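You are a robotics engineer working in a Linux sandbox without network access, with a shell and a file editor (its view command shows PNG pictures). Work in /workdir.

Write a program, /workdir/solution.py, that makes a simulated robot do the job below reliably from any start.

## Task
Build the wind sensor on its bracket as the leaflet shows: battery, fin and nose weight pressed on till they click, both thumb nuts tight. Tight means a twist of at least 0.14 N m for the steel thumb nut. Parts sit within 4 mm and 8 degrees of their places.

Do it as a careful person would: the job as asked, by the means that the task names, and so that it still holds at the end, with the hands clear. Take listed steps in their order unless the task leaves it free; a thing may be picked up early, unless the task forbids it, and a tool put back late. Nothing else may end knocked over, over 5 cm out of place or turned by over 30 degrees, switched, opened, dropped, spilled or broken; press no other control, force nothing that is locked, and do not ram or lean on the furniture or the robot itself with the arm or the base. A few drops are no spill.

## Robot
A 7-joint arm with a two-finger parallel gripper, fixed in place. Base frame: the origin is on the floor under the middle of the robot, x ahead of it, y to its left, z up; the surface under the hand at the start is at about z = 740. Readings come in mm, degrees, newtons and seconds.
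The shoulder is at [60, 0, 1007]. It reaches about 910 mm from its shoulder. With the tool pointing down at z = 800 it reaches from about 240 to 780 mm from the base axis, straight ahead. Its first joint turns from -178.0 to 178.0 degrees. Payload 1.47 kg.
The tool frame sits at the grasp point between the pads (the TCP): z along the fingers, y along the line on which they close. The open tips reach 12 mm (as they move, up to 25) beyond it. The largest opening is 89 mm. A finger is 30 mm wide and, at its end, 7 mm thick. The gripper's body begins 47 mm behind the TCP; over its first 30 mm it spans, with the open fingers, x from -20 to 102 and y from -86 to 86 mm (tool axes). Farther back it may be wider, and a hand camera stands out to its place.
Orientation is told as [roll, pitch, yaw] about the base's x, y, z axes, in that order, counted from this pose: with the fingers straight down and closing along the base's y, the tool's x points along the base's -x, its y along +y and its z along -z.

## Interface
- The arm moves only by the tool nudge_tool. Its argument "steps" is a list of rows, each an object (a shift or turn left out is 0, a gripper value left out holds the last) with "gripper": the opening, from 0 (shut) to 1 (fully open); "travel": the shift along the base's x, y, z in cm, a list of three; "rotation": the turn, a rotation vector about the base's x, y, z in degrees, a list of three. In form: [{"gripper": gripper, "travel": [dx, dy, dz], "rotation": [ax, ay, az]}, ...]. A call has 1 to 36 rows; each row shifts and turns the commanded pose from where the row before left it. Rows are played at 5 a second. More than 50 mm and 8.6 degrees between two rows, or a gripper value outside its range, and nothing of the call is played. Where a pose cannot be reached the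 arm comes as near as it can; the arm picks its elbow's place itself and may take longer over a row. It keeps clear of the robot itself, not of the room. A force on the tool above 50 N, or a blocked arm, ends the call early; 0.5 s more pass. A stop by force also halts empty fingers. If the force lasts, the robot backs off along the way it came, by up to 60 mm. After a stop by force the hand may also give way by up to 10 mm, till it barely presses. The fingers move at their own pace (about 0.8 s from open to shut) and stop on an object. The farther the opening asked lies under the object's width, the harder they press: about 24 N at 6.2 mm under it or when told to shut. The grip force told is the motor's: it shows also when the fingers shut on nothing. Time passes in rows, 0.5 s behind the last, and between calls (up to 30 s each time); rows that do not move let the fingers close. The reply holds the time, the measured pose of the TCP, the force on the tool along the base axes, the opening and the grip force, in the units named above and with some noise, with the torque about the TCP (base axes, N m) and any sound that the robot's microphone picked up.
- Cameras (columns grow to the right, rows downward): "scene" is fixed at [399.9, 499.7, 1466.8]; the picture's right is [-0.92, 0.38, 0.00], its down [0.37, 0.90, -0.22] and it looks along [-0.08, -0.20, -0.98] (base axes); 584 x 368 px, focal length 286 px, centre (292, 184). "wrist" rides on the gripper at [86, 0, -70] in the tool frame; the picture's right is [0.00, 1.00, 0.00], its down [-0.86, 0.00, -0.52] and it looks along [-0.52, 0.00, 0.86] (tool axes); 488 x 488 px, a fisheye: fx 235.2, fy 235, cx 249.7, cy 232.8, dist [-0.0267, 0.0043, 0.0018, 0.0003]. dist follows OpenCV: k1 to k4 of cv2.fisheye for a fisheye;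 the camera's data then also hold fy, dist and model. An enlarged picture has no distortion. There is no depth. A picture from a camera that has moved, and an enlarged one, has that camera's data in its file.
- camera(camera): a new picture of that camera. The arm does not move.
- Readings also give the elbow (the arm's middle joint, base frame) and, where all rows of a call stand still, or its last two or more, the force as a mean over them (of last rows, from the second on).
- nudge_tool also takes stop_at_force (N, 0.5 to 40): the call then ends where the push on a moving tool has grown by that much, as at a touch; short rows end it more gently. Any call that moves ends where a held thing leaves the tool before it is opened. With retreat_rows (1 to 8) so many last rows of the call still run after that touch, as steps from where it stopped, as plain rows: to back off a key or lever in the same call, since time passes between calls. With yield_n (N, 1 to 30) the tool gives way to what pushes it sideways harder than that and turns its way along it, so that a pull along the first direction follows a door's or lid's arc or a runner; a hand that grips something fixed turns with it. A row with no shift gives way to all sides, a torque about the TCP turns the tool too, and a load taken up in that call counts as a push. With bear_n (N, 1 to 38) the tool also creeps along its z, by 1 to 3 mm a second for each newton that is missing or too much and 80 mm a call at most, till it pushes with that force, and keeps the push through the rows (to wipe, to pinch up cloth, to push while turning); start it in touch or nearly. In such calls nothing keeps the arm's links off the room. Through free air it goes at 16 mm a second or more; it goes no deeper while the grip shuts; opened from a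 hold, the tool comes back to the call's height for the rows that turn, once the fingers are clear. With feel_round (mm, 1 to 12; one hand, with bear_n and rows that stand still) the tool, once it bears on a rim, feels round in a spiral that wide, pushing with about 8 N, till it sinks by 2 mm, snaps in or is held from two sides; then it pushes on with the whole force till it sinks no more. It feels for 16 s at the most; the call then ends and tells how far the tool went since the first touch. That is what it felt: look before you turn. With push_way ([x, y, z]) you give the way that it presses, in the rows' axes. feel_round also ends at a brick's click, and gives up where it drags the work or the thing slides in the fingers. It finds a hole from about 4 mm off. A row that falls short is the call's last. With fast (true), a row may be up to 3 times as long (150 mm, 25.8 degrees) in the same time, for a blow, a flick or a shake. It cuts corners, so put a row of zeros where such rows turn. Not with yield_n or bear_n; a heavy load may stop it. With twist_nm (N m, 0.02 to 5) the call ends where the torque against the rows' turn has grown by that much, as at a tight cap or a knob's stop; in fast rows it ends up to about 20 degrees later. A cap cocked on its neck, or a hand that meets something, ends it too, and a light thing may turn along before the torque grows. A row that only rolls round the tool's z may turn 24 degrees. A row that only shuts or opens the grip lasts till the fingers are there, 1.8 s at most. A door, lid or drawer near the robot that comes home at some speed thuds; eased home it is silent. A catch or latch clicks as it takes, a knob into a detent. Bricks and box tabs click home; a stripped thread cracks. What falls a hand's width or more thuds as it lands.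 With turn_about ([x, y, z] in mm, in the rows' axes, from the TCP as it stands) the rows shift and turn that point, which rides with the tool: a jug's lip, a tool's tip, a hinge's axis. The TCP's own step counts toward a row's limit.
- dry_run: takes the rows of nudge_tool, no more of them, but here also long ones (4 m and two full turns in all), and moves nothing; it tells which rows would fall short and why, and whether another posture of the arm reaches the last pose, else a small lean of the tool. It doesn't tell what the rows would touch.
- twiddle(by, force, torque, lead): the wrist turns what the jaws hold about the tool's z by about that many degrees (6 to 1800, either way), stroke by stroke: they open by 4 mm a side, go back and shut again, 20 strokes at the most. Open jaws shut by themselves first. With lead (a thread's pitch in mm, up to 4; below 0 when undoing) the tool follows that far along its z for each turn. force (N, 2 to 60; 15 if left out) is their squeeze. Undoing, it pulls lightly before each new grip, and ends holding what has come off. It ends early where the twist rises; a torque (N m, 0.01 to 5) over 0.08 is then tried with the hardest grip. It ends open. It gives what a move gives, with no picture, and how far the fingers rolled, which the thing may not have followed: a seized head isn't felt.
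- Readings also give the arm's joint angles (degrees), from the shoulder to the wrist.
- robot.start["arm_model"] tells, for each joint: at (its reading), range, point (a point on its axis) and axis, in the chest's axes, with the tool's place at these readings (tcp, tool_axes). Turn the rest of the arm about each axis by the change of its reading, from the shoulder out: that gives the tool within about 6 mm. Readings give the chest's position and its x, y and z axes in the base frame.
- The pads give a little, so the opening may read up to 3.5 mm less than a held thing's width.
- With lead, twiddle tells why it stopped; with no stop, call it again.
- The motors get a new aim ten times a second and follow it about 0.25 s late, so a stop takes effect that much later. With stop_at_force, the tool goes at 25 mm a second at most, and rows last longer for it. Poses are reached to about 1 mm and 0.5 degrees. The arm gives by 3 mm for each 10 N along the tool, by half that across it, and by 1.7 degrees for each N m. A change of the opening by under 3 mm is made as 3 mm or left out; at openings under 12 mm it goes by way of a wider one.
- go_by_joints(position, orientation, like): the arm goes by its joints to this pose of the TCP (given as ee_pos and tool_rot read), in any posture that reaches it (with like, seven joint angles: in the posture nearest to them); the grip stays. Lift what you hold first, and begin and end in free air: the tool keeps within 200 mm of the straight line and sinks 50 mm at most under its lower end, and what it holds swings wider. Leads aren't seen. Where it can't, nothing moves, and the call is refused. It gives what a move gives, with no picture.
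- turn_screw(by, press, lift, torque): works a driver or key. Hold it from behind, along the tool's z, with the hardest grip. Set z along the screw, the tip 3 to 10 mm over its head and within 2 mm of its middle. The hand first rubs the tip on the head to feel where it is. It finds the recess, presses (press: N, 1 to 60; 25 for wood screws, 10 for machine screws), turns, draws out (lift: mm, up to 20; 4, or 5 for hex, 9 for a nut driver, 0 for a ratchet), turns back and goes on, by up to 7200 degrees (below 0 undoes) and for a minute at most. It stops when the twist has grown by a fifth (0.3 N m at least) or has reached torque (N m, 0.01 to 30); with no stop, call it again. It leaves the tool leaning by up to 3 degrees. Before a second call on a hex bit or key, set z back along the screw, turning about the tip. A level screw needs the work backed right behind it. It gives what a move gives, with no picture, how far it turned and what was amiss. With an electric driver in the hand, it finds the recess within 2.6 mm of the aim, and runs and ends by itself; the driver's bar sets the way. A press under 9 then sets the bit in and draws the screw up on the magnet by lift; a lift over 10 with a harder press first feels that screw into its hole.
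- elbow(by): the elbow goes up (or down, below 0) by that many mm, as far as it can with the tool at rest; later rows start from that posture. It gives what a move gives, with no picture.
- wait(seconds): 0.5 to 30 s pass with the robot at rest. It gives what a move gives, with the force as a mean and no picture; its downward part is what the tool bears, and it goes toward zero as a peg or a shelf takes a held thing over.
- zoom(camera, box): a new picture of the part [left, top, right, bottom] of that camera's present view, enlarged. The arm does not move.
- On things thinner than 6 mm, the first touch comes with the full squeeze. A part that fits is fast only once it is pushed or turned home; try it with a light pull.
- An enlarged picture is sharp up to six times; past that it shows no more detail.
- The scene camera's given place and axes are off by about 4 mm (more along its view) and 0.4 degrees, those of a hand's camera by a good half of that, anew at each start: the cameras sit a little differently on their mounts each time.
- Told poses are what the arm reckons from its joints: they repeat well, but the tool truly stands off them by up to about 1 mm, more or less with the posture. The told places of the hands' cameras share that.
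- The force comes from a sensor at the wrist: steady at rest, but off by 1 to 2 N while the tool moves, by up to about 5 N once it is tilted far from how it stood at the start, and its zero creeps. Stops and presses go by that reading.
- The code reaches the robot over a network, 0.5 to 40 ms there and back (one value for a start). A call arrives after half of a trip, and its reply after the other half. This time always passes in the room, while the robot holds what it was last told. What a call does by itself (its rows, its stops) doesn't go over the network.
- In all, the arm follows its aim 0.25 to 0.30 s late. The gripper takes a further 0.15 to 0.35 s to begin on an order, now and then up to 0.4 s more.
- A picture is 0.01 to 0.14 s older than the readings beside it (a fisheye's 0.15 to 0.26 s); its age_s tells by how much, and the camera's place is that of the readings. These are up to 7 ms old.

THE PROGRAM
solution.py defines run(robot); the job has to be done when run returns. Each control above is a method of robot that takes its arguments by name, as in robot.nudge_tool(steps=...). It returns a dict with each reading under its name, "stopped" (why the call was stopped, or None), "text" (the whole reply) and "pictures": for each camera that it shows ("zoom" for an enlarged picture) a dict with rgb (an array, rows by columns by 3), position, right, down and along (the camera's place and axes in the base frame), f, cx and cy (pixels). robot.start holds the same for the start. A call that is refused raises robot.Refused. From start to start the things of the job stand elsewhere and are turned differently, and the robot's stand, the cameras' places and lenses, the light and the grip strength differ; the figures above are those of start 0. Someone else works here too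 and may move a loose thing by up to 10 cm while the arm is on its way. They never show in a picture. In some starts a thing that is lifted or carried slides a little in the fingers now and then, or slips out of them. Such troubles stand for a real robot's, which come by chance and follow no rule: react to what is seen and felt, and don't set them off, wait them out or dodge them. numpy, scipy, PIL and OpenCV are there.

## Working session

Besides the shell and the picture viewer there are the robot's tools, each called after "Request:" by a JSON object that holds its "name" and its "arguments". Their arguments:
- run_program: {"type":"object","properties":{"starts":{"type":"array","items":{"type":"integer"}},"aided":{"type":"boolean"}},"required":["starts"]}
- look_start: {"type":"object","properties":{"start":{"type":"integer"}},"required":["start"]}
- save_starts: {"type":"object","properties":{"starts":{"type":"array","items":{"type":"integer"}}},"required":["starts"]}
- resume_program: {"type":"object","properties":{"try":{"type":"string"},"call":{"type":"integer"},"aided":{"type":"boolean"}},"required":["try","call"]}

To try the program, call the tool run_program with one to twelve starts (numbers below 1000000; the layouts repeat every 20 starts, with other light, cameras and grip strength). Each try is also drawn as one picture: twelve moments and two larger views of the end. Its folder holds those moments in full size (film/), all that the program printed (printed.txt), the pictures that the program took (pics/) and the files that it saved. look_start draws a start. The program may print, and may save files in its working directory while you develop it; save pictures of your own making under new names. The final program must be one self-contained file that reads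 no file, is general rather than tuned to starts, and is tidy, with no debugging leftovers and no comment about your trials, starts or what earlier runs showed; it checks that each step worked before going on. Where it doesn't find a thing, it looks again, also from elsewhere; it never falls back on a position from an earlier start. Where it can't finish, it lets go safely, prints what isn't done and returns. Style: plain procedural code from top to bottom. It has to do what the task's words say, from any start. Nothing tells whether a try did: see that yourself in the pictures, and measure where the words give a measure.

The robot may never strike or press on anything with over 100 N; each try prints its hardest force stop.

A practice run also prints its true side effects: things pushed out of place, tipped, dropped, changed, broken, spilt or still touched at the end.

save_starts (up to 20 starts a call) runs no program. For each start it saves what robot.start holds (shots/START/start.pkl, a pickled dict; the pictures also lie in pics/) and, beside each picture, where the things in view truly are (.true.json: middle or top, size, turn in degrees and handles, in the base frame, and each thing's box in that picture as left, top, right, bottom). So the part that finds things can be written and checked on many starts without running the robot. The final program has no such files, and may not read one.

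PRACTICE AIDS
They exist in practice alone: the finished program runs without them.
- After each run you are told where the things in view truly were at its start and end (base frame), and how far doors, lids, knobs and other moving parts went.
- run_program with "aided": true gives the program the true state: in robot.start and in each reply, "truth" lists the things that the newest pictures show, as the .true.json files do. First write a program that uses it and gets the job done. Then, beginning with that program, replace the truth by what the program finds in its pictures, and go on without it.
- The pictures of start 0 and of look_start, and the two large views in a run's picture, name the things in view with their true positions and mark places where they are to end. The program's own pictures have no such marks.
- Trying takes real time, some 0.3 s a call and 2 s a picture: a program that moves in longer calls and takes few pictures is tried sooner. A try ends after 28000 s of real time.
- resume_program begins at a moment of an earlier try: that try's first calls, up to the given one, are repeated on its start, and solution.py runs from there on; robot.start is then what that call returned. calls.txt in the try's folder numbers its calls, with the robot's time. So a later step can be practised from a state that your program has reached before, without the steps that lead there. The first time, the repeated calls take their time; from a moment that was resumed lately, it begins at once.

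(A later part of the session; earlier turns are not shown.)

```bash
cd /workdir/dev; cat a_geom.py b_models.py c_fit.py
```

```text
"""Builds the wind sensor on its bracket, step by step as the leaflet shows.

Lengths are in mm and angles in degrees. A pose is a 4 x 4 matrix in the base frame.
Things are found by fitting edge models to the hand camera's pictures; every part is
measured again in the hand before it is fitted, and checked once it is in place.
"""
import collections
import functools
import itertools
from types import SimpleNamespace

import cv2
import numpy as np
from scipy import ndimage
from scipy.spatial.distance import cdist
from scipy.spatial.transform import Rotation

TABLE = 740.0
UP = np.array([0.0, 0.0, 1.0])


# ---------------------------------------------------------------- poses

def shift(x=0.0, y=0.0, z=0.0):
    T = np.eye(4)
    T[:3, 3] = x, y, z
    return T


def turn(x=0.0, y=0.0, z=0.0):
    """The pose that turns by this rotation vector."""
    T = np.eye(4)
    T[:3, :3] = Rotation.from_rotvec([x, y, z], degrees=True).as_matrix()
    return T


def nudged(T, v):
    """T shifted by v[:3] and turned by v[3:], both in its own axes."""
    return T @ shift(*v[:3]) @ turn(*v[3:])


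def inverse(T):
    return np.linalg.inv(T)


def apply(T, points):
    return np.asarray(points, float) @ T[:3, :3].T + T[:3, 3]


def rotvec(R):
    return Rotation.from_matrix(R[:3, :3]).as_rotvec(degrees=True)


def offset(A, B):
    """How B stands to A: shift and turn in A's axes."""
    D = inverse(A) @ B
    return np.r_[D[:3, 3], rotvec(D)]


def norm(v):
    return np.linalg.norm(v, axis=-1)


def unit(v):
    v = np.asarray(v, float)
    return v / (norm(v)[..., None] + 1e-12)


def wrap(angle, period=360.0):
    return (angle + period / 2) % period - period / 2


def heading(v):
    return np.degrees(np.arctan2(v[1], v[0]))


def yaw_of(T):
    return heading(T[:3, 0])


def lean_of(T):
    return np.degrees(np.arccos(np.clip(T[2, 2], -1, 1)))


def upright(point, yaw=0.0):
    return shift(*point) @ turn(z=yaw)


# ---------------------------------------------------------------- solids and edges

def box(x0, x1, y0, y1, z0, z1):
    """A solid is a box, cut down to a cylinder or a ball where round_in marks axes."""
    return SimpleNamespace(lo=np.array([x0, y0, z0], float), hi=np.array([x1, y1, z1], float),
                           centre=np.zeros(3), round_in=np.zeros(3), radius=0.0)


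def cylinder(radius, z0, z1, x=0.0):
    solid = box(x - radius, x + radius, -radius, radius, z0, z1)
    solid.centre, solid.round_in, solid.radius = np.array([x, 0.0, 0.0]), np.array([1.0, 1, 0]), radius
    return solid


def depth_in(solids, points):
    """How deep the points lie inside the solids (negative: their distance from them)."""
    best = np.full(points.shape[:-1], -np.inf)
    for s in solids:
        out = np.maximum(s.lo - points, points - s.hi)
        if s.radius:
            radial = norm((points - s.centre) * s.round_in) - s.radius
            out[..., 0] = radial
            if not s.round_in[2]:
                out[..., 1] = radial.clip(max=0)
        best = np.maximum(best, -norm(out.clip(min=0)) - out.max(-1).clip(max=0))
    return best


def hidden_by(solids, points, eye, slack=0.35):
    """Which points the solids hide from the eye."""
    ray = eye - points
    length = norm(ray)
    ray = unit(ray) + 1e-9
    hidden = np.zeros(len(points), bool)
    for s in solids:
        a, b = (s.lo + slack - points) / ray, (s.hi - slack - points) / ray
        near, far = np.minimum(a, b).max(1), np.maximum(a, b).min(1)
        if s.radius:
            p, d = (points - s.centre) * s.round_in, ray * s.round_in
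            dd, pd = (d * d).sum(1), (p * d).sum(1)
            root = np.sqrt((pd ** 2 - dd * ((p * p).sum(1) - (s.radius - slack) ** 2)).clip(min=0))
            near, far = np.maximum(near, (-pd - root) / dd), np.minimum(far, (-pd + root) / dd)
        hidden |= (far > near.clip(min=0) + 1e-6) & (near < length)
    return hidden


def line(a, b, step=1.5):
    """An edge is rows of a point and its tangent."""
    a, b = np.array(a, float), np.array(b, float)
    n = max(2, int(norm(b - a) / step))
    along = (np.arange(n)[:, None] + 0.5) / n
    return np.c_[a + (b - a) * along, np.tile(unit(b - a), (n, 1))]


def outline(corners, trim=0.0, step=1.5):
    corners = np.array(corners, float)
    pairs = zip(corners, np.roll(corners, -1, 0))
    return np.vstack([line(a + unit(b - a) * trim, b - unit(b - a) * trim, step) for a, b in pairs])


def rectangle(x0, x1, y0, y1, z, trim=0.5, step=1.5):
    return outline([(x0, y0, z), (x1, y0, z), (x1, y1, z), (x0, y1, z)], trim, step)


def uprights(x0, x1, y0, y1, z0, z1, step=1.5):
    return np.vstack([line((x, y, z0), (x, y, z1), step) for x in (x0, x1) for y in (y0, y1)])


def box_edges(x0, x1, y0, y1, z0, z1, trim=1.0, step=1.5):
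    return np.vstack([rectangle(x0, x1, y0, y1, z0, trim, step), rectangle(x0, x1, y0, y1, z1, trim, step),
                      uprights(x0, x1, y0, y1, z0 + trim, z1 - trim, step)])


def circle(radius, z, x=0.0, y=0.0):
    a = np.linspace(0, 2 * np.pi, int(12 + 3.2 * radius), endpoint=False)
    return np.c_[x + radius * np.cos(a), y + radius * np.sin(a), z + 0 * a, -np.sin(a), np.cos(a), 0 * a]


def moved_edge(T, edge):
    return np.c_[apply(T, edge[:, :3]), edge[:, 3:] @ T[:3, :3].T]


def silhouette(solid, eye):
    """The edge along which a round solid turns away from the eye."""
    to_eye = (eye - solid.centre) * solid.round_in
    ratio = min(solid.radius / (norm(to_eye) + 1e-9), 1.0)
    facing, spread = unit(to_eye), np.sqrt(1 - ratio ** 2)
    if solid.round_in[2]:
        u = unit(np.cross(facing, [1.0, 0.01, 0.02]))
        ring = np.eye(4)
        ring[:3] = np.c_[u, np.cross(facing, u), facing, solid.centre + facing * solid.radius * ratio]
        edge = moved_edge(ring, circle(solid.radius * spread, 0))
        return edge[((edge[:, :3] > solid.lo) & (edge[:, :3] < solid.hi - [0, 1, 0])).all(1)]
    feet = [solid.centre + solid.radius * (facing * ratio + side * spread * np.cross(UP, facing)) for side in (-1, 1)]
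    return np.vstack([line(f + UP * (solid.lo[2] + 1), f + UP * (solid.hi[2] - 1.5)) for f in feet])
from a_geom import *
# ---------------------------------------------------------------- the things

def skin(solids, step):
    """Points all over the surfaces of the solids."""
    points = []
    for s in solids:
        axes = [np.linspace(a, b, int(np.ceil((b - a) / step)) + 1) for a, b in zip(s.lo, s.hi)]
        grid = np.stack(np.meshgrid(*axes), -1).reshape(-1, 3)
        grid = grid[((grid == s.lo) | (grid == s.hi)).any(1)]
        if s.radius:
            out = (grid - s.centre) * s.round_in
            grid = grid - out * (1 - s.radius / (norm(out) + 1e-9)).clip(min=0)[:, None]
        points.append(grid)
    return np.vstack(points)


def thing(solids, edges, rounds=(), step=3.5, symmetry=360):
    """A model: its solids, its sharp edges, and the round solids whose silhouettes show."""
    return SimpleNamespace(solids=list(solids), edges=list(edges), rounds=list(rounds),
                           skin=skin(solids, step), symmetry=symmetry, rests=[np.eye(4)], riders=[])


def lowest(model, T):
    return apply(T, model.skin)[:, 2].min()


def may_lie(model, *turns):
    """Adds the ways in which a part can come to lie when it falls, the least turned first."""
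    model.rests += [shift(z=-lowest(model, T)) @ T for T in turns]


def frame_of(x, y, hole_x, hole_y, z0, z1, at=0.0):
    """Four walls round a rectangular hole."""
    return [box(at - x, at + x, -y, -hole_y, z0, z1), box(at - x, at + x, hole_y, y, z0, z1),
            box(at - x, at - hole_x, -y, y, z0, z1), box(at + hole_x, at + x, -y, y, z0, z1)]


POSTS = [cylinder(19.95, 26, 55, -120), cylinder(19.95, 26, 89, 120),
         cylinder(2.87, 56, 105.5, -120), cylinder(2.87, 90, 139.5, 120)]
BRACKET = thing(
    [box(-48, 48, -35, 35, 0, 6), cylinder(14, 6, 26), box(-102, 102, -10, 10, 26, 42), box(-23, 23, -16, 16, 26, 42)]
    + frame_of(23.3, 16.3, 19.4, 12.4, 42, 55) + POSTS,
    [rectangle(-11.1, -6.9, -4.1, 4.1, 42.05, step=0.7), rectangle(6.9, 11.1, -4.1, 4.1, 42.05, step=0.7),
     circle(2, 105.8, -120), circle(2, 139.8, 120), circle(12.54, 55.9, -120), circle(12.54, 89.9, 120),
     circle(19.97, 54.3, -120), circle(19.97, 88.3, 120), rectangle(-19.5, 19.5, -12.5, 12.5, 56),
     rectangle(-23.3, 23.3, -16.3, 16.3, 54.5, 4), rectangle(-47.7, 47.7, -34.7, 34.7, 5.7, 9, 3),
     circle(20, 26, -120), circle(20, 26, 120)], POSTS)


def round_thing(steps, circles, symmetry=0):
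    """A turned part: (radius, foot, top) of each step, and (radius, height) of each circular edge."""
    solids = [cylinder(*step) for step in steps]
    return thing(solids, [circle(*c) for c in circles], solids, symmetry=symmetry)


BATTERY = thing([box(-18, 18, -11, 11, 0, 32)], [box_edges(-17.8, 17.8, -10.8, 10.8, 0.2, 31.9, 1.5)], symmetry=180)
BEARING = round_thing([(11, 0, 21.2)], [(8.92, 22.05), (5.6, 22.05), (3.33, 21), (10.97, 21.3), (11, 0.45), (8.92, 0), (5.6, 0)])
NUT = round_thing([(13.9, 4, 15), (8, 0, 4)], [(12.92, 16), (3.92, 16), (3.3, 15.3), (13.7, 4), (7.8, 0), (4.4, 0)])
NOSE = round_thing([(10, 0, 15.5), (7.5, 15.5, 21)], [(8, 20.1), (10, 0.2), (5.5, 0), (4.3, 1.2)])
del NOSE.rounds[1]

SOCKETS = [turn(z=angle) @ shift(18.4, 0, 14) for angle in (30, 150, 270)]
SOCKET_MOUTH = [rectangle(-6.23, 6.23, -6.23, 6.23, 0, step=1), rectangle(-5.2, 5.2, -5.2, 5.2, -1, step=1)]
HUB = round_thing([(27.95, 0, 13.2), (9, 14, 27.9)], [(27.94, 13.2), (27.94, 0), (8.98, 27.45), (3.8, 28), (9, 14), (4.2, 0)], 120)
HUB.edges += [moved_edge(socket, edge) for socket in SOCKETS for edge in SOCKET_MOUTH]

VANE_ROUNDS = [cylinder(10, 0, 27.8), cylinder(10, 0, 11.8, -52), cylinder(4, 12, 23.2, -52)]
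VANE = thing(VANE_ROUNDS + [box(-43, 93, -5.8, 5.8, 0, 11.8), box(92.3, 127.8, -6.8, 6.8, 0, 15.3)],
             [circle(10, 27.8), circle(3.2, 27.8), circle(10, 11.8, -52), circle(2.8, 24.4, -52), circle(10.1, 0.2, -52),
              rectangle(97.7, 124.3, -2.25, 2.25, 15.05, step=1), rectangle(92, 128, -7, 7, 15.6, 2), rectangle(92, 128, -7, 7, 0.3, 2)]
             + [line((a, y, z), (b, y, z), 2.5) for y in (-5.95, 5.95) for z in (0.3, 11.8) for a, b in ((-43, -10), (10, 91))],
             VANE_ROUNDS)
BOSS = [(x, y, z) for x in (-12, 12) for y in (-12, 12) for z in (0, 28)]

FIN_OUTLINE = [(-18, 0), (18, 0), (30, 27), (30, 72), (12, 72)]
FIN = thing([box(-12, 12, -2, 2, -12, 0)] + [box(-18 + (z + 6) / 2.4, min(30, 18 + (z + 6) / 2.25), -2, 2, z, z + 12) for z in range(0, 72, 12)],
            [outline([(x, y, z) for x, z in FIN_OUTLINE], 1) for y in (-2, 2)]
            + [line((x, -1.5, z), (x, 1.5, z), 0.25) for x, z in FIN_OUTLINE])
FIN.rests = [shift(z=17)]
FIN_STAND = thing([box(-40, 40, -25, 25, 0, 17)], [rectangle(-39.8, 39.8, -24.8, 24.8, z, 5, 2.5) for z in (0.3, 16.8)], symmetry=180)

BOWL = box(31.65, 71.65, -2.84, 17.16, -13.15, 26.85)
BOWL.centre, BOWL.round_in, BOWL.radius = np.array([51.65, -2.84, 6.85]), np.ones(3), 19.82
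RIM = shift(*BOWL.centre) @ turn(x=90)
CUP = thing([box(-5.9, 5.9, -5.9, 5.9, 0, 13.2), box(-5, 5, -5, 5, -10.8, 0), box(6, 33, -2.5, 2.5, 4, 9.8), BOWL],
            [box_edges(-5.76, 5.76, -5.83, 5.83, 0.1, 13.12, step=1), uprights(-5, 5, -5, 5, -8.5, -0.5, 1),
             rectangle(-3.8, 3.8, -3.8, 3.8, -10.87, step=1), rectangle(-5, 5, -5, 5, -9.7, step=1),
             moved_edge(RIM, circle(20, 0)), moved_edge(RIM, circle(18.33, 0))]
            + [line((7, y, z), (31, y, z)) for y in (-2.5, 2.5) for z in (4, 9.8)], [BOWL])
CUP.rests = [shift(z=8) @ turn(y=-10.5) @ turn(x=-90) @ shift(-33, -5.5, -7)]
CUP_STAND = thing([box(-95, 95, -38, 38, 0, 5), box(-95, 95, -38, -8, 0, 20), box(-95, 95, -1, 5, 0, 24.5)],
                  [rectangle(-95, 95, -38, 38, 4.7, 5, 4), rectangle(-95, 95, -38, -8, 20, 5, 4), rectangle(-95, 95, -1, 5, 24.5, 1, 4)]
                  + [rectangle(x - 5.3, x + 5.3, -28.3, -17.7, 20) for x in (-64.7, -4.7, 55.3)], step=5)

SIDE, OTHER_SIDE, HEAD = turn(x=90), turn(x=-90), turn(x=180)
may_lie(BATTERY, SIDE, turn(y=90), HEAD)
may_lie(BEARING, SIDE)
may_lie(NUT, SIDE, HEAD)
may_lie(NOSE, SIDE, turn(x=167))
may_lie(HUB, SIDE, turn(x=143), HEAD)
may_lie(VANE, turn(y=1.3) @ SIDE, turn(y=1.3) @ OTHER_SIDE)
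may_lie(FIN, SIDE, OTHER_SIDE)
may_lie(CUP, turn(y=2.3) @ SIDE)

AXLES = {"hub": (-120, 0, 68), "vane": (120, 0, 102)}
ROTOR = thing([cylinder(91, 0, 41)], [], step=6)
SENSOR = thing([cylinder(91, 0, 1, -120), box(-120, 250, -20, 20, 0, 1)], [], step=15)

BOARD = shift(0, -96.5, 4.2) @ turn(x=60.2)
LEAFLET = thing([box(-210, 210, -96, 96, 0, 10)] + [box(-210, 210, -99 + 14.6 * k, 96, 0, 25.5 * (k + 1)) for k in range(10)],
                [moved_edge(BOARD, rectangle(-210.4, 210.4, 0, 293.6, 0, step=6))], step=20)


def tip_of(opening):
    """How far the fingertips reach beyond the TCP: they swing on links."""
    return np.sqrt(55.0 ** 2 - (opening / 2 - 9) ** 2) - 29.6


@functools.cache
def hand_solids(opening):
    tip, half = tip_of(opening), opening / 2
    solids = [box(-27, 27, -52, 52, -100, -77), box(-37, 37, -52, 52, -190, -100), box(70, 108, -17, 17, -100, -64),
              box(30, 80, -7, 7, -125, -85), box(-56, -30, -19, 19, -122, -81), box(-20.5, 20.5, -52, 52, -100, -47)]
    for x, y0, y1, z0, z1 in ((15, half, half + 6.5, tip - 40, tip), (8.5, half + 6, half + 13.5, tip - 42, tip - 9),
                              (15, half + 2, half + 19, tip - 53, tip - 39), (15, half / 2, half + 30, -60, tip - 52),
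                              (8, half, 53 + 0.39 * opening, -90, -34 - 0.2 * opening)):
        solids += [box(-x, x, y0, y1, z0, z1), box(-x, x, -y1, -y0, z0, z1)]
    return solids
from b_models import *
# ---------------------------------------------------------------- fitting models to pictures

def project(view, points):
    """Pixel places of points of the base frame."""
    p = (np.asarray(points, float) - view.pose[:3, 3]) @ view.pose[:3, :3]
    if view.fisheye is None:
        return view.middle + view.f * p[..., :2] / p[..., 2:].clip(min=1.0)
    r = norm(p[..., :2]) + 1e-9
    a = np.arctan2(r, p[..., 2])
    bent = a * (1 + sum(k * a ** (2 * i + 2) for i, k in enumerate(view.fisheye)))
    return view.middle + view.f * p[..., :2] * (bent / r)[..., None]


def inside(view, pixels, margin=2.0):
    rows, columns = view.rgb.shape[:2]
    return ((pixels > margin) & (pixels < np.array([columns, rows]) - 1 - margin)).all(-1)


def sample(image, pixels):
    flat = pixels.reshape(-1, 2).astype(np.float32)
    padded = np.zeros((-(-len(flat) // 512) * 512 + 512, 2), np.float32)
    padded[:len(flat)] = flat
    values = cv2.remap(image, padded.reshape(-1, 512, 2), None, cv2.INTER_LINEAR, borderMode=cv2.BORDER_REPLICATE)
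    return values.reshape(len(padded), -1)[:len(flat)].reshape(*pixels.shape[:-1], -1)


def make_view(picture):
    """A picture with its camera; blockers are the (solids, pose) of the hand as it stood."""
    told = np.eye(4)
    told[:3, :3] = Rotation.from_matrix(np.c_[picture["right"], picture["down"], picture["along"]]).as_matrix()
    told[:3, 3] = picture["position"]
    rgb = np.asarray(picture["rgb"], np.float32)
    return SimpleNamespace(rgb=rgb, tone=np.sqrt(cv2.GaussianBlur(rgb, (0, 0), 0.8) + 6), told=told,
                           pose=told, f=picture["f"], middle=np.array([picture["cx"], picture["cy"]]) - 0.5,
                           fisheye=picture["dist"] if picture.get("model") == "fisheye" else None,
                           blockers=[])


def seen(view, points, others=()):
    """Which points of the base frame are in the picture and not behind the hand or the others."""
    eye = view.pose[:3, 3]
    ok = inside(view, project(view, points)) & ((points - eye) @ view.pose[:3, 2] > 10)
    for solids, T in list(others) + view.blockers:
        back = inverse(T)
        ok[ok] = ~hidden_by(solids, apply(back, points[ok]), apply(back, eye), slack=-0.3)
    return ok


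def visible_edges(model, T, view, others=()):
    """The edges that show of a model at T and of its riders, which are pairs of a model and its place on this one."""
    eye = apply(inverse(T), view.pose[:3, 3])
    edges = np.vstack(model.edges + [silhouette(s, eye) for s in model.rounds])
    edges = edges[~hidden_by(model.solids, edges[:, :3], eye)]
    edges = edges[norm(np.cross(edges[:, 3:], unit(eye - edges[:, :3]))) > 0.15]
    edges = edges[seen(view, apply(T, edges[:, :3]), [*others, *((m.solids, T @ place) for m, place in model.riders)])]
    return np.vstack([edges] + [moved_edge(place, visible_edges(m, T @ place, view, [*others, (model.solids, T)]))
                                for m, place in model.riders])


def edge_normals(view, T, edges):
    """Pixel places, unit normals and pixels per mm of model edges."""
    points = apply(T, edges[:, :3])
    pixels = project(view, points)
    tangent = unit(project(view, apply(T, edges[:, :3] + 0.2 * edges[:, 3:])) - pixels)
    away = points - view.pose[:3, 3]
    scale = view.f / (away @ view.pose[:3, 2] if view.fisheye is None else norm(away))
    return pixels, tangent @ [[0, 1], [-1, 0]], scale


def edge_matches(model, T, view, reach, others=()):
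    """For each visible edge point, the three strongest steps of colour across it within reach."""
    edges = visible_edges(model, T, view, others)
    if len(edges) < 4:
        return None
    pixels, normal, scale = edge_normals(view, T, edges)
    half = int(max(3, reach * np.median(scale))) + 2
    across = np.arange(-half, half + 1.0)
    spots = pixels[:, None] + across[:, None] * normal[:, None]
    side = (normal @ [[0, 1], [-1, 0]])[:, None] * np.clip(0.5 * np.median(scale), 0.7, 2.5)
    profile = sum(sample(view.tone, spots + k * side) for k in (-1, -0.5, 0, 0.5, 1)) / 5
    slope = norm(profile[:, 2:] - profile[:, :-2]) * inside(view, spots[:, 1:-1], 1)
    a, b, c = slope[:, :-2], slope[:, 1:-1], slope[:, 2:]
    peaks = np.where((b >= a) & (b > c), b, 0)
    place = across[2:-2] + (0.5 * (a - c) / (a - 2 * b + c - 1e-6)).clip(-0.5, 0.5)
    best = np.argsort(-peaks, 1)[:, :3]
    strength = np.take_along_axis(peaks, best, 1)
    return SimpleNamespace(view=view, points=edges[:, :3], normal=normal, scale=scale,
                           targets=(pixels * normal).sum(1)[:, None] + np.take_along_axis(place, best, 1),
                           strength=(strength - 0.12).clip(min=0) / (strength + 0.35))


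def edge_errors(match, T, camera=None):
    """Distances in mm from the model's edge points to their candidate steps."""
    view = match.view if camera is None else SimpleNamespace(**{**vars(match.view), "pose": camera})
    across = (project(view, apply(T, match.points)) * match.normal).sum(1)
    return (match.targets - across[:, None]) / match.scale[:, None]


def settle(errors, strength, spread, start, width):
    """Robust least squares: errors(v) gives candidates' errors, spread is each parameter's prior."""
    v, free = start.copy(), np.flatnonzero(spread > 0)
    base = errors(start)
    slopes = np.stack([(base - errors(start + 0.01 * np.eye(len(v))[i]))[:, 0] / 0.01 for i in free], 1)
    rows = np.arange(len(base))
    for narrow in (1.0, 1.0, 0.8, 0.6, 0.5, 0.5):
        error = base - (slopes @ (v - start)[free])[:, None]
        weight = strength / (1 + (error / (width * narrow)) ** 2) ** 2
        pick = weight.argmax(1)
        error, weight = error[rows, pick], weight[rows, pick] / (0.25 + 0.5 * width) ** 2
        normal = (slopes * weight[:, None]).T @ slopes + np.diag(spread[free] ** -2.0)
        v[free] += np.linalg.solve(normal, slopes.T @ (weight * error) - v[free] / spread[free] ** 2)
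    return v


def fit(model, guess, views, spread, reach=3.0, others=(), about=np.eye(4), squeezed=None, axle=None):
    """The pose near the guess at which the model's edges lie on the pictures' edges.

    spread tells how far each shift and turn may be off, in the axes of the frame about, which rides
    on the model. A thing squeezed by a tool at some pose gives a little between its fingers; one on
    an axle is expected upright at that point. Also tells the share of the visible edge points that
    found support, and their number.
    """
    expected = (guess if axle is None else upright(axle, yaw_of(guess))) @ about

    def placed(u):
        return nudged(expected, u[:6]) @ inverse(about)

    def drawn(u):
        if squeezed is None:
            return placed(u)
        return squeezed @ np.diag([1, 0.96 + u[6] / 100, 1, 1]) @ inverse(squeezed) @ placed(u)

    spread, v = np.r_[spread, squeezed is not None], np.r_[offset(expected, guess @ about), 0]
    for width in (reach, reach * 0.6, max(0.8, reach * 0.3), 0.7, 0.5):
        matches = [m for m in (edge_matches(model, drawn(v), view, 1.5 * width, others) for view in views) if m]
        if not matches:
            return SimpleNamespace(pose=guess, support=0.0, count=0)
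        strength = np.vstack([m.strength for m in matches])
        errors = lambda u: np.vstack([edge_errors(m, drawn(u)) for m in matches])
        v = settle(errors, strength, spread, v, width)
    blur = np.concatenate([np.maximum(0.45, 0.8 / m.scale) for m in matches])[:, None]
    support = ((abs(errors(v)) < blur) * (strength / 0.3).clip(max=1)).max(1)
    return SimpleNamespace(pose=placed(v), support=support.mean(), count=len(support))


def slide(model, T, view, reach, others, ways):
    """Tries all shifts of a pose along two ways, within reach; gives the best score of its edges and that pose."""
    edges = visible_edges(model, T, view, others)
    if len(edges) < 12:
        return 0.0, T
    edges = edges[::1 + len(edges) // 160]
    pixels, normal, scale = edge_normals(view, T, edges)
    slopes = np.stack([project(view, apply(T, edges[:, :3]) + way) - pixels for way in ways], -1)
    steps = np.arange(-reach, reach + 0.1, 1.25)
    shifts = np.array(list(itertools.product(steps, steps)))
    spots, across = pixels + (slopes @ shifts.T).transpose(2, 0, 1), normal * np.maximum(scale, 1.3)[:, None]
    step = norm(sample(view.tone, spots + across) - sample(view.tone, spots - across))
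    score = (step / (step + 0.8)).mean(1)
    return score.max(), shift(*shifts[score.argmax()] @ ways) @ T


def distinct(model, poses, most):
    """The first few of these poses that differ from each other."""
    kept = []
    for T in poses:
        if len(kept) < most and all(norm(apply(T, model.skin) - apply(other, model.skin)).max() > 4 for other in kept):
            kept.append(T)
    return kept


def search(model, guesses, views, spread, reach, others=(), ways=np.eye(3)[:2], **options):
    """Like fit, but from many rough guesses, each of which may be off by reach."""
    slid = sorted((slide(model, T, views[0], reach, others, ways) for T in guesses), key=lambda pair: -pair[0])
    fits = [fit(model, T, views, spread, 2.5, others, **options) for T in distinct(model, [T for _, T in slid], 4)]
    return max(fits, key=lambda found: found.support)


def calibrate(model, guess, views, others=()):
    """How the camera sits on its mount, and the pose of a fixed thing seen from several sides."""
    spread, v = np.array([3, 3, 3, 0.4, 0.4, 0.4, 5, 5, 0.02, 0, 0, 2]), np.zeros(12)
    for width in (4.0, 3.0, 2.0, 1.2, 0.8, 0.6, 0.5):
        for view in views:
            view.pose = nudged(view.told, v[:6])
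        matches = [m for m in (edge_matches(model, nudged(guess, v[6:]), view, 1.5 * width, others)
                               for view in views) if m]
        errors = lambda u: np.vstack([edge_errors(m, nudged(guess, u[6:]), nudged(m.view.told, u[:6]))
                                      for m in matches])
        v = settle(errors, np.vstack([m.strength for m in matches]), spread, v, width)
    for view in views:
        view.pose = nudged(view.told, v[:6])
    return nudged(np.eye(4), v[:6]), nudged(guess, v[6:])
```

```bash
cd /workdir/dev; cat d_arm.py e_hand.py
```

```text
from c_fit import *
# ---------------------------------------------------------------- the arm

FULL_OPENING = 88.8
SWING = 115.0  # the first joint stays short of the mast behind the shoulder
MAST = np.array([-105.0, 168.0])
POINTING_DOWN = turn(y=180)
ROLLS = np.arange(-170.0, 171.0, 4.0)
DETOURS = [([], 0, 0), ([0.5], 10, 112), ([0.5], -5, 112), ([0.25, 0.75], 0, 112), ([0, 0.5, 1], -12, 108)]
CAMERA = shift(85.7, 0, -70) @ turn(y=-31.15) @ turn(z=90)

arm = SimpleNamespace(robot=None, pose=None, joints=None, opening=FULL_OPENING, reply=None, mount=np.eye(4),
                      held=None, in_hand=None, width=None, clicks=0, at_rest=False, idle_force=np.zeros(3))
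world = {}


class Trouble(Exception):
    """A step went wrong in a way that another try may put right."""


def note(reply):
    arm.reply, arm.joints, arm.opening = reply, np.array(reply["joint angles"], float), reply["width"]
    arm.clicks += any(word in str(reply.get("heard")) for word in ("snap", "click"))
    arm.pose, arm.at_rest = shift(*reply["ee_pos"]), False
    arm.pose[:3, :3] = Rotation.from_euler("xyz", reply["tool_rot"], degrees=True).as_matrix() @ POINTING_DOWN[:3, :3]
    return reply


def learn_arm(robot):
    """Reads the arm's links from its model, as they stand with all joints at zero."""
    arm.robot = robot
    note(robot.start)
    model, chest = robot.start["arm_model"], shift(*robot.start["chest position"])
    chest[:3, :3] = np.array(robot.start["chest axes"]).T
    arm.zero, arm.limits = np.array(model["at"]), np.array(model["range"]).T
    arm.limits[:, 0] = arm.limits[:, 0].clip(-SWING, SWING)
    arm.points, arm.axes = apply(chest, model["point"]), unit(np.array(model["axis"]) @ chest[:3, :3].T)
    arm.start = arm.aim = arm.pose
    arm.shoulder = arm.points[0]
    T, points, axes = forward(np.zeros(7))
    arm.upper, arm.fore = points[3] - points[1], points[5] - points[3]
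    unrolled = Rotation.from_rotvec(-ROLLS[:, None] * UP, degrees=True)
    arm.wrist, arm.hinge = unrolled.apply(apply(inverse(T), points[5])), unrolled.apply(axes[5] @ T[:3, :3])
    arm.lens = make_view(robot.start["pictures"]["wrist"])


def forward(joints):
    """The tool's pose, and a point and the axis of each joint."""
    turns = Rotation.from_rotvec(arm.axes * (joints - arm.zero)[:, None], degrees=True).as_matrix()
    T, points, axes = np.eye(4), np.zeros((7, 3)), np.zeros((7, 3))
    for i in range(7):
        points[i], axes[i] = apply(T, arm.points[i]), T[:3, :3] @ arm.axes[i]
        T[:3, :3] = T[:3, :3] @ turns[i]
        T[:3, 3] = points[i] - T[:3, :3] @ arm.points[i]
    return T @ arm.start, points, axes


def postures(T, stretch=0.996):
    """The joint angles, with the elbow upright and the wrist bent, that give this pose; the least twisted come first.

    Each roll of the last joint puts the wrist somewhere; it counts where the wrist's hinge
    then stands square to the forearm.
    """
    wrist, hinge = apply(T, arm.wrist) - arm.shoulder, arm.hinge @ T[:3, :3].T
    a, b, c = norm(arm.upper), norm(arm.fore), norm(wrist)
    if c.min() > stretch * (a + b):
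        return []
    swing, slope = np.arctan2(wrist[:, 1], wrist[:, 0]), np.arctan2(norm(wrist[:, :2]), wrist[:, 2])
    upper = slope - np.arccos(((a * a + c * c - b * b) / (2 * a * c)).clip(-1, 1)) - np.arctan2(*arm.upper[::2])
    fore = slope + np.arccos(((b * b + c * c - a * a) / (2 * b * c)).clip(-1, 1)) - np.arctan2(*arm.fore[::2])
    along = np.c_[np.sin(fore) * np.cos(swing), np.sin(fore) * np.sin(swing), np.cos(fore)]
    side = np.c_[-np.sin(swing), np.cos(swing), 0 * swing]
    twist = np.arctan2((np.cross(side, hinge) * along).sum(1), (side * hinge).sum(1))
    bend = np.arctan2((np.cross(along, T[:3, 2]) * hinge).sum(1), along @ T[:3, 2])
    table = np.c_[np.degrees(np.c_[swing, upper, 0 * swing, fore - upper, twist, bend]), ROLLS]
    miss, found = (along * hinge).sum(1), []
    for i in np.flatnonzero((miss[:-1] > 0) != (miss[1:] > 0)):
        share = miss[i] / (miss[i] - miss[i + 1])
        joints = wrap(table[i] + share * wrap(table[i + 1] - table[i]))
        within = (joints > arm.limits[0] + 4).all() and (joints < arm.limits[1] - 4).all() and abs(joints[5]) > 12
        if within and c[i] + share * (c[i + 1] - c[i]) < stretch * (a + b):
            found.append(joints)
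    return sorted(found, key=twistedness)


def twistedness(joints):
    return abs(joints[4]) / 90 + max(0, 22 - joints[5]) / 6 + (joints[6] / 130) ** 4


def azimuth(point):
    return heading(np.asarray(point) - arm.shoulder)


def reach_of(point):
    return norm((np.asarray(point) - arm.shoulder)[:2])


def tool_pose(point, yaw, lean=0.0, toward=0.0):
    """The tool at a point with its camera on the side away from yaw, its tip leaning toward a heading."""
    axis = np.array([np.sin(np.radians(toward)), -np.cos(np.radians(toward)), 0])
    return shift(*point) @ turn(*axis * lean) @ turn(z=yaw) @ POINTING_DOWN


def obstacles(*ignored):
    points = [apply(item.pose, item.model.skin) for name, item in world.items() if name not in ignored + (arm.held,)]
    return np.vstack(points + [np.zeros((1, 3))])


@functools.cache
def hand_corners(opening):
    return np.array([corner for s in hand_solids(opening) for corner in itertools.product(*zip(s.lo, s.hi))])


def hand_height(T, opening):
    """How far the hand's lowest point is over the table."""
    return (hand_corners(opening) @ T[2, :3]).min() + T[2, 3] - TABLE


def clearance(T, joints, opening, points, load=None):
    """The least distance from the hand, the wrist and a load to the points and the table, whose height is well known."""
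    solids = hand_solids(opening)
    local = apply(inverse(T), points)
    near = local[(abs(local - [25, 0, -80]) < [110, 110, 130]).all(1)]
    near[:, 1] = abs(near[:, 1])
    gaps = [25.0, -depth_in([s for s in solids if s.hi[1] > 0], near).max(initial=-25), 3 * hand_height(T, opening)]
    if load:
        model = world[load].model
        local = apply(inverse(arm.in_hand), local)
        gaps.append(-depth_in(model.solids, local[norm(local) < norm(model.skin).max() + 25]).max(initial=-25))
        gaps.append(lowest(model, T @ arm.in_hand) - TABLE)
    _, at, _ = forward(joints)
    flange = apply(T, [0, 0, -200])
    centres = np.array([flange, (flange + at[5]) / 2] + [at[5] + share * (at[3] - at[5]) for share in (0, 0.25, 0.5)])
    return min(*gaps, cdist(centres, points).min() - 58, centres[:, 2].min() - TABLE - 58, norm(at[3, :2] - MAST) - 100)


def rows_through(poses, opening=None):
    rows, last = [], arm.aim
    for T in poses:
        rows.append({"travel": ((T[:3, 3] - last[:3, 3]) / 10).tolist(),
                     "rotation": rotvec(T[:3, :3] @ last[:3, :3].T).tolist()})
        if opening is not None:
            rows[-1]["gripper"] = float(np.clip(opening / FULL_OPENING, 0, 1))
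        last = T
    return rows


def between(A, B, step=25.0, swing=6.0):
    """Poses along the straight way from A to B."""
    v = offset(A, B)
    n = int(np.ceil(max(norm(v[:3]) / step, norm(v[3:]) / swing, 1e-3)))
    return [nudged(A, v * k / n) for k in range(1, n + 1)]


def play(poses, opening=None, **options):
    """Moves through the poses. Rows add to the commanded pose, which is never far from the measured one."""
    rows = rows_through(poses, opening)
    for first in range(0, len(rows), 36):
        reply = note(arm.robot.nudge_tool(steps=rows[first:first + 36], **options))
        if reply["stopped"]:
            break
    lag = offset(arm.pose, poses[-1]).reshape(2, 3) * (not reply["stopped"] and "bear_n" not in options)
    arm.aim = nudged(arm.pose, (unit(lag) * np.minimum(norm(lag), [0.6, 0.4])[:, None]).ravel())
    return reply


def come_to_rest():
    """Pictures lag behind the readings, so the arm has to stand still before one is taken."""
    if not arm.at_rest:
        arm.idle_force = note(arm.robot.wait(seconds=0.6))["wrist_force"]
        arm.at_rest = True


def go_straight(T, step=25.0):
    if stopped := play(between(arm.aim, T, step))["stopped"]:
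        raise Trouble(f"stopped on the way ({stopped})")


def keeps_clear(way, points, room, ends):
    """Whether a way, as pairs of a pose and joint angles, has this much room; near the ends it may be tighter."""
    for T, joints in way or []:
        wanted = min([room] + [gap - 1 + 0.1 * max(0, norm(T[:3, 3] - end) - 30) for end, gap in ends])
        if clearance(T, joints, arm.opening, points, arm.held) < wanted:
            return False
    return bool(way)


def way_through(A, joints, poses):
    """The way from A through these poses; None where the arm can't follow it smoothly."""
    way = [(A, joints)]
    for T in poses:
        joints = min(postures(T, 0.999), key=lambda other: abs(other - way[-1][1]).max(), default=None)
        if joints is None or abs(joints - way[-1][1]).max() > (25 if way[1:] else 45):
            return None
        way.append((T, joints))
    return way


def straight_way(A, joints, B):
    return way_through(A, joints, between(A, B, 12, 4))


def joint_way(a, b):
    """The way of a move by the joints; None where the robot wouldn't take it as it is."""
    share = np.linspace(0, 1, int(abs((b - a) / [1.5, 1.5, 2, 1.5, 3, 3, 6]).max()) + 2)
    way = [(forward(joints)[0], joints) for joints in a + share[:, None] * (b - a)]
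    path = np.array([T[:3, 3] for T, _ in way])
    chord = path[0] + share[:, None] * (path[-1] - path[0])
    return way if norm(path - chord).max() < 170 and path[:, 2].min() > min(path[0, 2], path[-1, 2]) - 40 else None


def exits(T, joints, is_clear):
    """Ways from a pose up into more room, each higher than the last, as legs that go straight or by the joints."""
    sideways = [apply(turn(z=azimuth(T[:3, 3]) + angle), [1, 0, 0]) for angle in (180, 135, -135, 90, -90, 45, -45, 0)]
    directions = [UP, -T[:3, 2]] + [UP + slant * side for slant in (0.35, 0.9) for side in sideways]
    found = [("straight", [(T, joints)])]
    for lift in (50, 110, 190):
        rise = np.clip(860 + lift - T[2, 3], 0, lift)
        legs = itertools.chain(
            (("straight", straight_way(T, joints, shift(*rise * way) @ T)) for way in directions),
            (("joints", joint_way(joints, joints + rise / 12 * np.array([aside, -1 - bend / 2, 0, bend, 0, 0, 0])))
             for bend, aside in itertools.product((0, 1, 2), (0, -0.5, 0.5))))
        found += itertools.islice((leg for leg in legs if is_clear(leg[1])), int(rise > 5))
    return found


def ways_to(T, points, room):
    """Clear ways from here to T, simplest first, as lists of legs."""
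    v, goals = offset(arm.pose, T), postures(T, 0.999)
    gaps = [clearance(T, goal, arm.opening, points, arm.held) for goal in goals]
    ends = [(arm.pose[:3, 3], clearance(arm.pose, arm.joints, arm.opening, points, arm.held)),
            (T[:3, 3], max(gaps + [0.0]))]
    is_clear = lambda way: keeps_clear(way, points, room, ends)
    if norm(v[:3]) < 130 and norm(v[3:]) < 30 and is_clear(straight_way(arm.pose, arm.joints, T)):
        yield [("straight", straight_way(arm.pose, arm.joints, T))]
    outs = exits(arm.pose, arm.joints, is_clear)
    for goal in (goal for goal, gap in zip(goals, gaps) if gap > ends[1][1] - 1):
        pairs = sorted(itertools.product(outs, exits(T, goal, is_clear)), key=lambda pair: len(pair[0][1] + pair[1][1]))
        for detour, (out, (kind, back)) in itertools.product(DETOURS, pairs):
            stops = stops_between(out[1][-1][1], back[-1][1], *detour)
            legs = [joint_way(*pair) for pair in zip(stops, stops[1:])]
            if all(legs) and all(map(is_clear, legs)):
                yield [out] + [("joints", leg) for leg in legs] + [(kind, back[::-1])]


def stops_between(a, b, shares, upper, elbow):
    """Postures from a to b; those in between have the hand drawn in and held high."""
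    stops = [a + share * (b - a) for share in shares]
    for stop in stops:
        stop[1:4] = upper, 0, elbow
        stop[5] = np.clip(stop[5], -25, 25) if abs(b[4] - a[4]) > 60 else stop[5]
    return [a, *stops, b]


def follow(kind, way, halvings=2):
    """Goes along one leg. What the robot refuses to take by its joints is taken in halves, or felt along row by row."""
    T, joints = way[-1]
    if abs(offset(way[0][0], T)).max() < 0.01:
        return
    if kind == "straight":
        return go_straight(T)
    angles = Rotation.from_matrix((T @ inverse(POINTING_DOWN))[:3, :3]).as_euler("xyz", degrees=True)
    try:
        reply = note(arm.robot.go_by_joints(position=T[:3, 3].tolist(), orientation=angles.tolist(), like=joints.tolist()))
        arm.aim = arm.pose if reply["stopped"] else T
    except arm.robot.Refused:
        if halvings and len(way) > 6:
            half = max(range(len(way) // 3, 2 * len(way) // 3 + 1), key=lambda i: abs(way[i][1][5]))
            follow(kind, way[:half + 1], halvings - 1)
            return follow(kind, way[half:], halvings - 1)
        reply = play([pose for (A, _), (B, _) in zip(way, way[1:]) for pose in between(A, B)], stop_at_force=15)
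    if reply["stopped"]:
        raise Trouble(f"stopped on the way ({reply['stopped']})")


def travel(T):
    """Goes to T through free air."""
    points = obstacles()
    legs = next((legs for room in (16, 5, 1.5) for legs in ways_to(T, points, room)), None)
    if legs is None:
        raise Trouble("no free way for the hand")
    for kind, way in legs:
        follow(kind, way)
    if norm(arm.pose[:3, 3] - T[:3, 3]) > 5:
        raise Trouble("the arm falls short")


# ---------------------------------------------------------------- looking

def hand_view(picture):
    """A view from the hand camera, tied to the tool's pose and corrected for how the camera sits."""
    view = make_view(picture)
    view.tool = view.pose @ inverse(CAMERA)
    view.tool[:3, 3] = arm.pose[:3, 3]
    view.told = view.tool @ CAMERA
    view.pose = view.told @ arm.mount
    view.blockers = [(fingers(arm.opening), view.tool)]
    return view


def fingers(opening):
    """The solids of the hand that show in its camera."""
    return hand_solids(opening)[5:]


def snap(points, margin=8.0):
    """An enlarged picture from the hand camera that takes in these points."""
    come_to_rest()
    arm.lens.pose = arm.pose @ CAMERA
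    points = np.atleast_2d(points)
    pixels = project(arm.lens, points)
    half = np.ptp(pixels, axis=0).max() / 2 + margin * arm.lens.f / norm(points - arm.lens.pose[:3, 3]).min()
    half = np.clip(half, 28, 150)
    middle = np.clip((pixels.min(0) + pixels.max(0)) / 2, half + 10, 478 - half)
    reply = arm.robot.zoom(camera="wrist", box=[int(round(v)) for v in np.r_[middle - half, middle + half]])
    view = hand_view(reply["pictures"]["zoom"])
    keep_view(view, reply)  # DBG
    return view


def looking_at(point, yaw, distance, lean=0.0, toward=0.0, slant=22.0):
    """The tool pose that has the point at this distance from the camera, slant degrees off the tool's z."""
    T = tool_pose(point, yaw, lean, toward)
    sight = np.array([-np.sin(np.radians(slant)), 0, np.cos(np.radians(slant))])
    return T @ shift(*-(CAMERA[:3, 3] + distance * sight))
from d_arm import *
# ---------------------------------------------------------------- measuring things

STANDING = (2, 2, 0.7, 0, 0, 4)
LOOSE = (3, 3, 3, 4, 4, 4)
HELD = (1.5, 1.5, 1.5, 4, 4, 4)
SEEN, CLEARLY_SEEN = 0.6, 0.88


def kind_of(name):
    return name.rstrip(" 123")


def riders_of(base):
    """The parts that turn with the hub or the vane."""
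    return [name for name, item in world.items() if item.base == base != "bracket"]


def others_than(*names):
    return [(item.model.solids, item.pose) for name, item in world.items() if name not in names]


def in_sight(points, T, *names):
    """The share of these points, on the named things, that nothing hides from the camera of a tool at T."""
    arm.lens.pose = T @ CAMERA
    near = [(solids, pose) for solids, pose in others_than(arm.held, *names) if norm(pose[:3, 3] - points[0]) < 330]
    return seen(arm.lens, points, near).mean()


def body_of(name):
    """Some points all over a thing."""
    item = world[name]
    return apply(item.pose, item.model.skin[::1 + len(item.model.skin) // 30])


def put(name, pose):
    """Notes where a thing is now, with what rides on it."""
    for rider in riders_of(name):
        world[rider].pose = pose @ inverse(world[name].pose) @ world[rider].pose
    world[name].pose = pose


def carry_along():
    if arm.held:
        put(arm.held, arm.pose @ arm.in_hand)


def picture_of(name, margin=6.0):
    come_to_rest()
    carry_along()
    item = world[name]
    return snap(apply(item.pose, item.model.skin), margin)


def pivoted(T, frame, axis, angles):
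    """The poses that T takes when it is turned by these angles about an axis of a frame."""
    return [frame @ turn(**{axis: angle}) @ inverse(frame) @ T for angle in angles]


def turns(frame, axis, angles):
    return pivoted(np.eye(4), frame, axis, angles)


def rest_of(item):
    """Of the ways in which a thing can rest, the number of the one nearest to how it lies."""
    return int(np.argmax([rest[2, :3] @ item.pose[2, :3] for rest in item.model.rests]))


def level_frame(model, rest):
    """The frame in the middle of a model that is level when it rests like this."""
    return shift(*model.skin.mean(0)) @ turn(*-rotvec(rest))


def measure(name, views, spread, turnings=([np.eye(4)],), reach=8.0, enough=CLEARLY_SEEN, ways=np.eye(3)[:2], **options):
    """Fits a thing to views; tells whether it was seen. While the fit is poor, searches through one turning after the other.

    A turning is a list of moves to try on the thing, in its own axes.
    """
    item, others = world[name], others_than(name, *riders_of(name))
    riders = [(world[rider].model, inverse(item.pose) @ world[rider].pose) for rider in riders_of(name)]
    model = SimpleNamespace(**{**vars(item.model), "riders": riders})
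    best = fit(model, item.pose, views, spread, 3.0, others, **options)
    for moves in turnings:
        if best.support < enough:
            guesses = [start @ move for start in (best.pose, item.pose) for move in moves]
            found = search(model, guesses, views, spread, reach, others, ways, **options)
            best = found if (found.support - best.support) * found.count > 6 else best
    say('measure', name, views[0].n, offset(item.pose, best.pose), 'support %.2f' % best.support, best.count)  # DBG
    if best.support > SEEN:
        put(name, best.pose)
    return best.support > SEEN


def label_side(T, view):
    """Which end of a battery at T has the lettering: 1 for its top, -1 for its bottom, 0 if the view doesn't tell."""
    for side, z in ((1, 32), (-1, 0)):
        points = apply(T, np.mgrid[-13:13:27j, -4:4:9j, z:z + 1].reshape(3, -1).T)
        if side * T[:3, 2] @ unit(view.pose[:3, 3] - points[0]) > 0.25 and seen(view, points).mean() > 0.9:
            blue, white = np.percentile(sample(view.rgb, project(view, points))[:, 0] + 8, (30, 92))
            return side if white > 1.45 * blue else -side
    return 0


def right_way_up(model, T, view):
    return T @ shift(z=32) @ HEAD if model is BATTERY and label_side(T, view) < 0 else T


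def measure_on_table(name):
    item, view = world[name], picture_of(name)
    level = level_frame(item.model, item.model.rests[rest_of(item)])
    spread = STANDING if lean_of(item.pose @ level) < 0.01 and item.model is not CUP else LOOSE
    seen_there = measure(name, [view], spread, [turns(level, "z", range(-12, 13, 3))], about=level)
    item.pose = right_way_up(item.model, item.pose, view)
    return seen_there


def measure_in_hand():
    """Finds how the held part sits between the fingers now."""
    item, views = world[arm.held], [picture_of(arm.held)]
    pads = inverse(item.pose) @ arm.pose @ shift(z=tip_of(arm.opening) - 5)
    turnings = [turns(pads, "y", range(-30, 31, 3))]
    if item.model is CUP:
        turnings += [turns(shift(*BOWL.centre), axis, range(-24, 25, 3)) for axis in "yxzy"]
    if item.model is VANE:
        turnings += [turns(np.eye(4), "z", np.arange(-21, 22, 1.5)), turns(pads, "y", np.arange(-21, 22, 1.5))]
        views.append(snap(apply(item.pose, BOSS)))
    if not (arm.opening > arm.width / 2 and measure(arm.held, views, HELD, turnings, ways=arm.pose[:3, [0, 2]].T, about=pads,
                                                    squeezed=views[0].tool if item.model is CUP else None)):
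        raise Trouble(f"the {arm.held} isn't seen in the hand")
    arm.in_hand = inverse(arm.pose) @ item.pose


def measure_base(base, focus=None, any_way=False):
    """Measures the bracket, or the hub or the vane with what rides on it, from where the hand is."""
    item, middle = world[base], shift(z=14)
    views = [] if focus is None else [snap(apply(item.pose, focus), 6)]
    if base == "bracket":
        return measure(base, views, (2, 2, 0.5, 0, 0, 0), reach=4, enough=0.75)
    fine, length = (1, 128) if base == "vane" else (3, 28)
    turnings = [[turn(z=yaw) @ nod for yaw in range(-span, span + 1, fine) for nod in turns(middle, "y", nods)]
                for span, nods in [(3, range(-6, 7, 2)), (30, (-3, 0, 3))] + any_way * [(180, [0])]]
    whole = snap(item.pose[:3, 3], length + 14) if any_way else picture_of(base, 14)
    from_above = unit(whole.pose[:3, 3] - item.pose[:3, 3])[2] > 0.4
    return measure(base, [whole] + views, (0.8, 0.8, 0.6, 1, 1.5, 3 if from_above else 0.3), turnings[:3 * from_above], 1.25, 0.75,
                   about=middle, axle=apply(world["bracket"].pose, AXLES[base]))


# ---------------------------------------------------------------- taking and leaving

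def set_grip(opening):
    return play([arm.aim], opening)


def feel_to(T, force, step=2.0):
    """Goes straight toward T until it pushes with this force; gives the distance that is left."""
    play(between(arm.aim, T, step, 2), stop_at_force=force)
    return norm(arm.pose[:3, 3] - T[:3, 3])


def bear_down(force, rows=8, **options):
    return play([arm.aim] * rows, bear_n=float(np.clip(force + arm.idle_force[2], 1, 38)), push_way=[0, 0, -1], **options)


def hover(name, grip):
    set_grip(grip.opening)
    travel(world[name].pose @ grip.tool @ shift(z=-40))


def take_hold(name, grip):
    """From just over a thing, goes down to it and shuts the fingers on it."""
    goal = world[name].pose @ grip.tool
    go_straight(goal @ shift(z=-28))
    if feel_to(goal, 6, 4) > 3:
        go_straight(goal @ shift(z=-40), 10)
        raise Trouble(f"the fingers met something on the way to the {name}")
    if arm.reply["stopped"]:
        go_straight(shift(z=1) @ arm.aim)
    arm.width = grip.width
    set_grip(0)
    if not max(2, grip.width - 5) < arm.opening < grip.width + 3 + 0.5 * abs(grip.askew):
        let_go()
        raise Trouble(f"the fingers missed the {name}")


def start_carrying(name, grip):
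    arm.held, arm.in_hand = name, inverse(arm.pose) @ world[name].pose @ grip.tool @ inverse(grip.shut)


def let_go():
    carry_along()
    set_grip(max(arm.width, arm.opening) + 10)
    arm.held = arm.width = None
    feel_to(arm.aim @ shift(z=-40), 15, 8)
```

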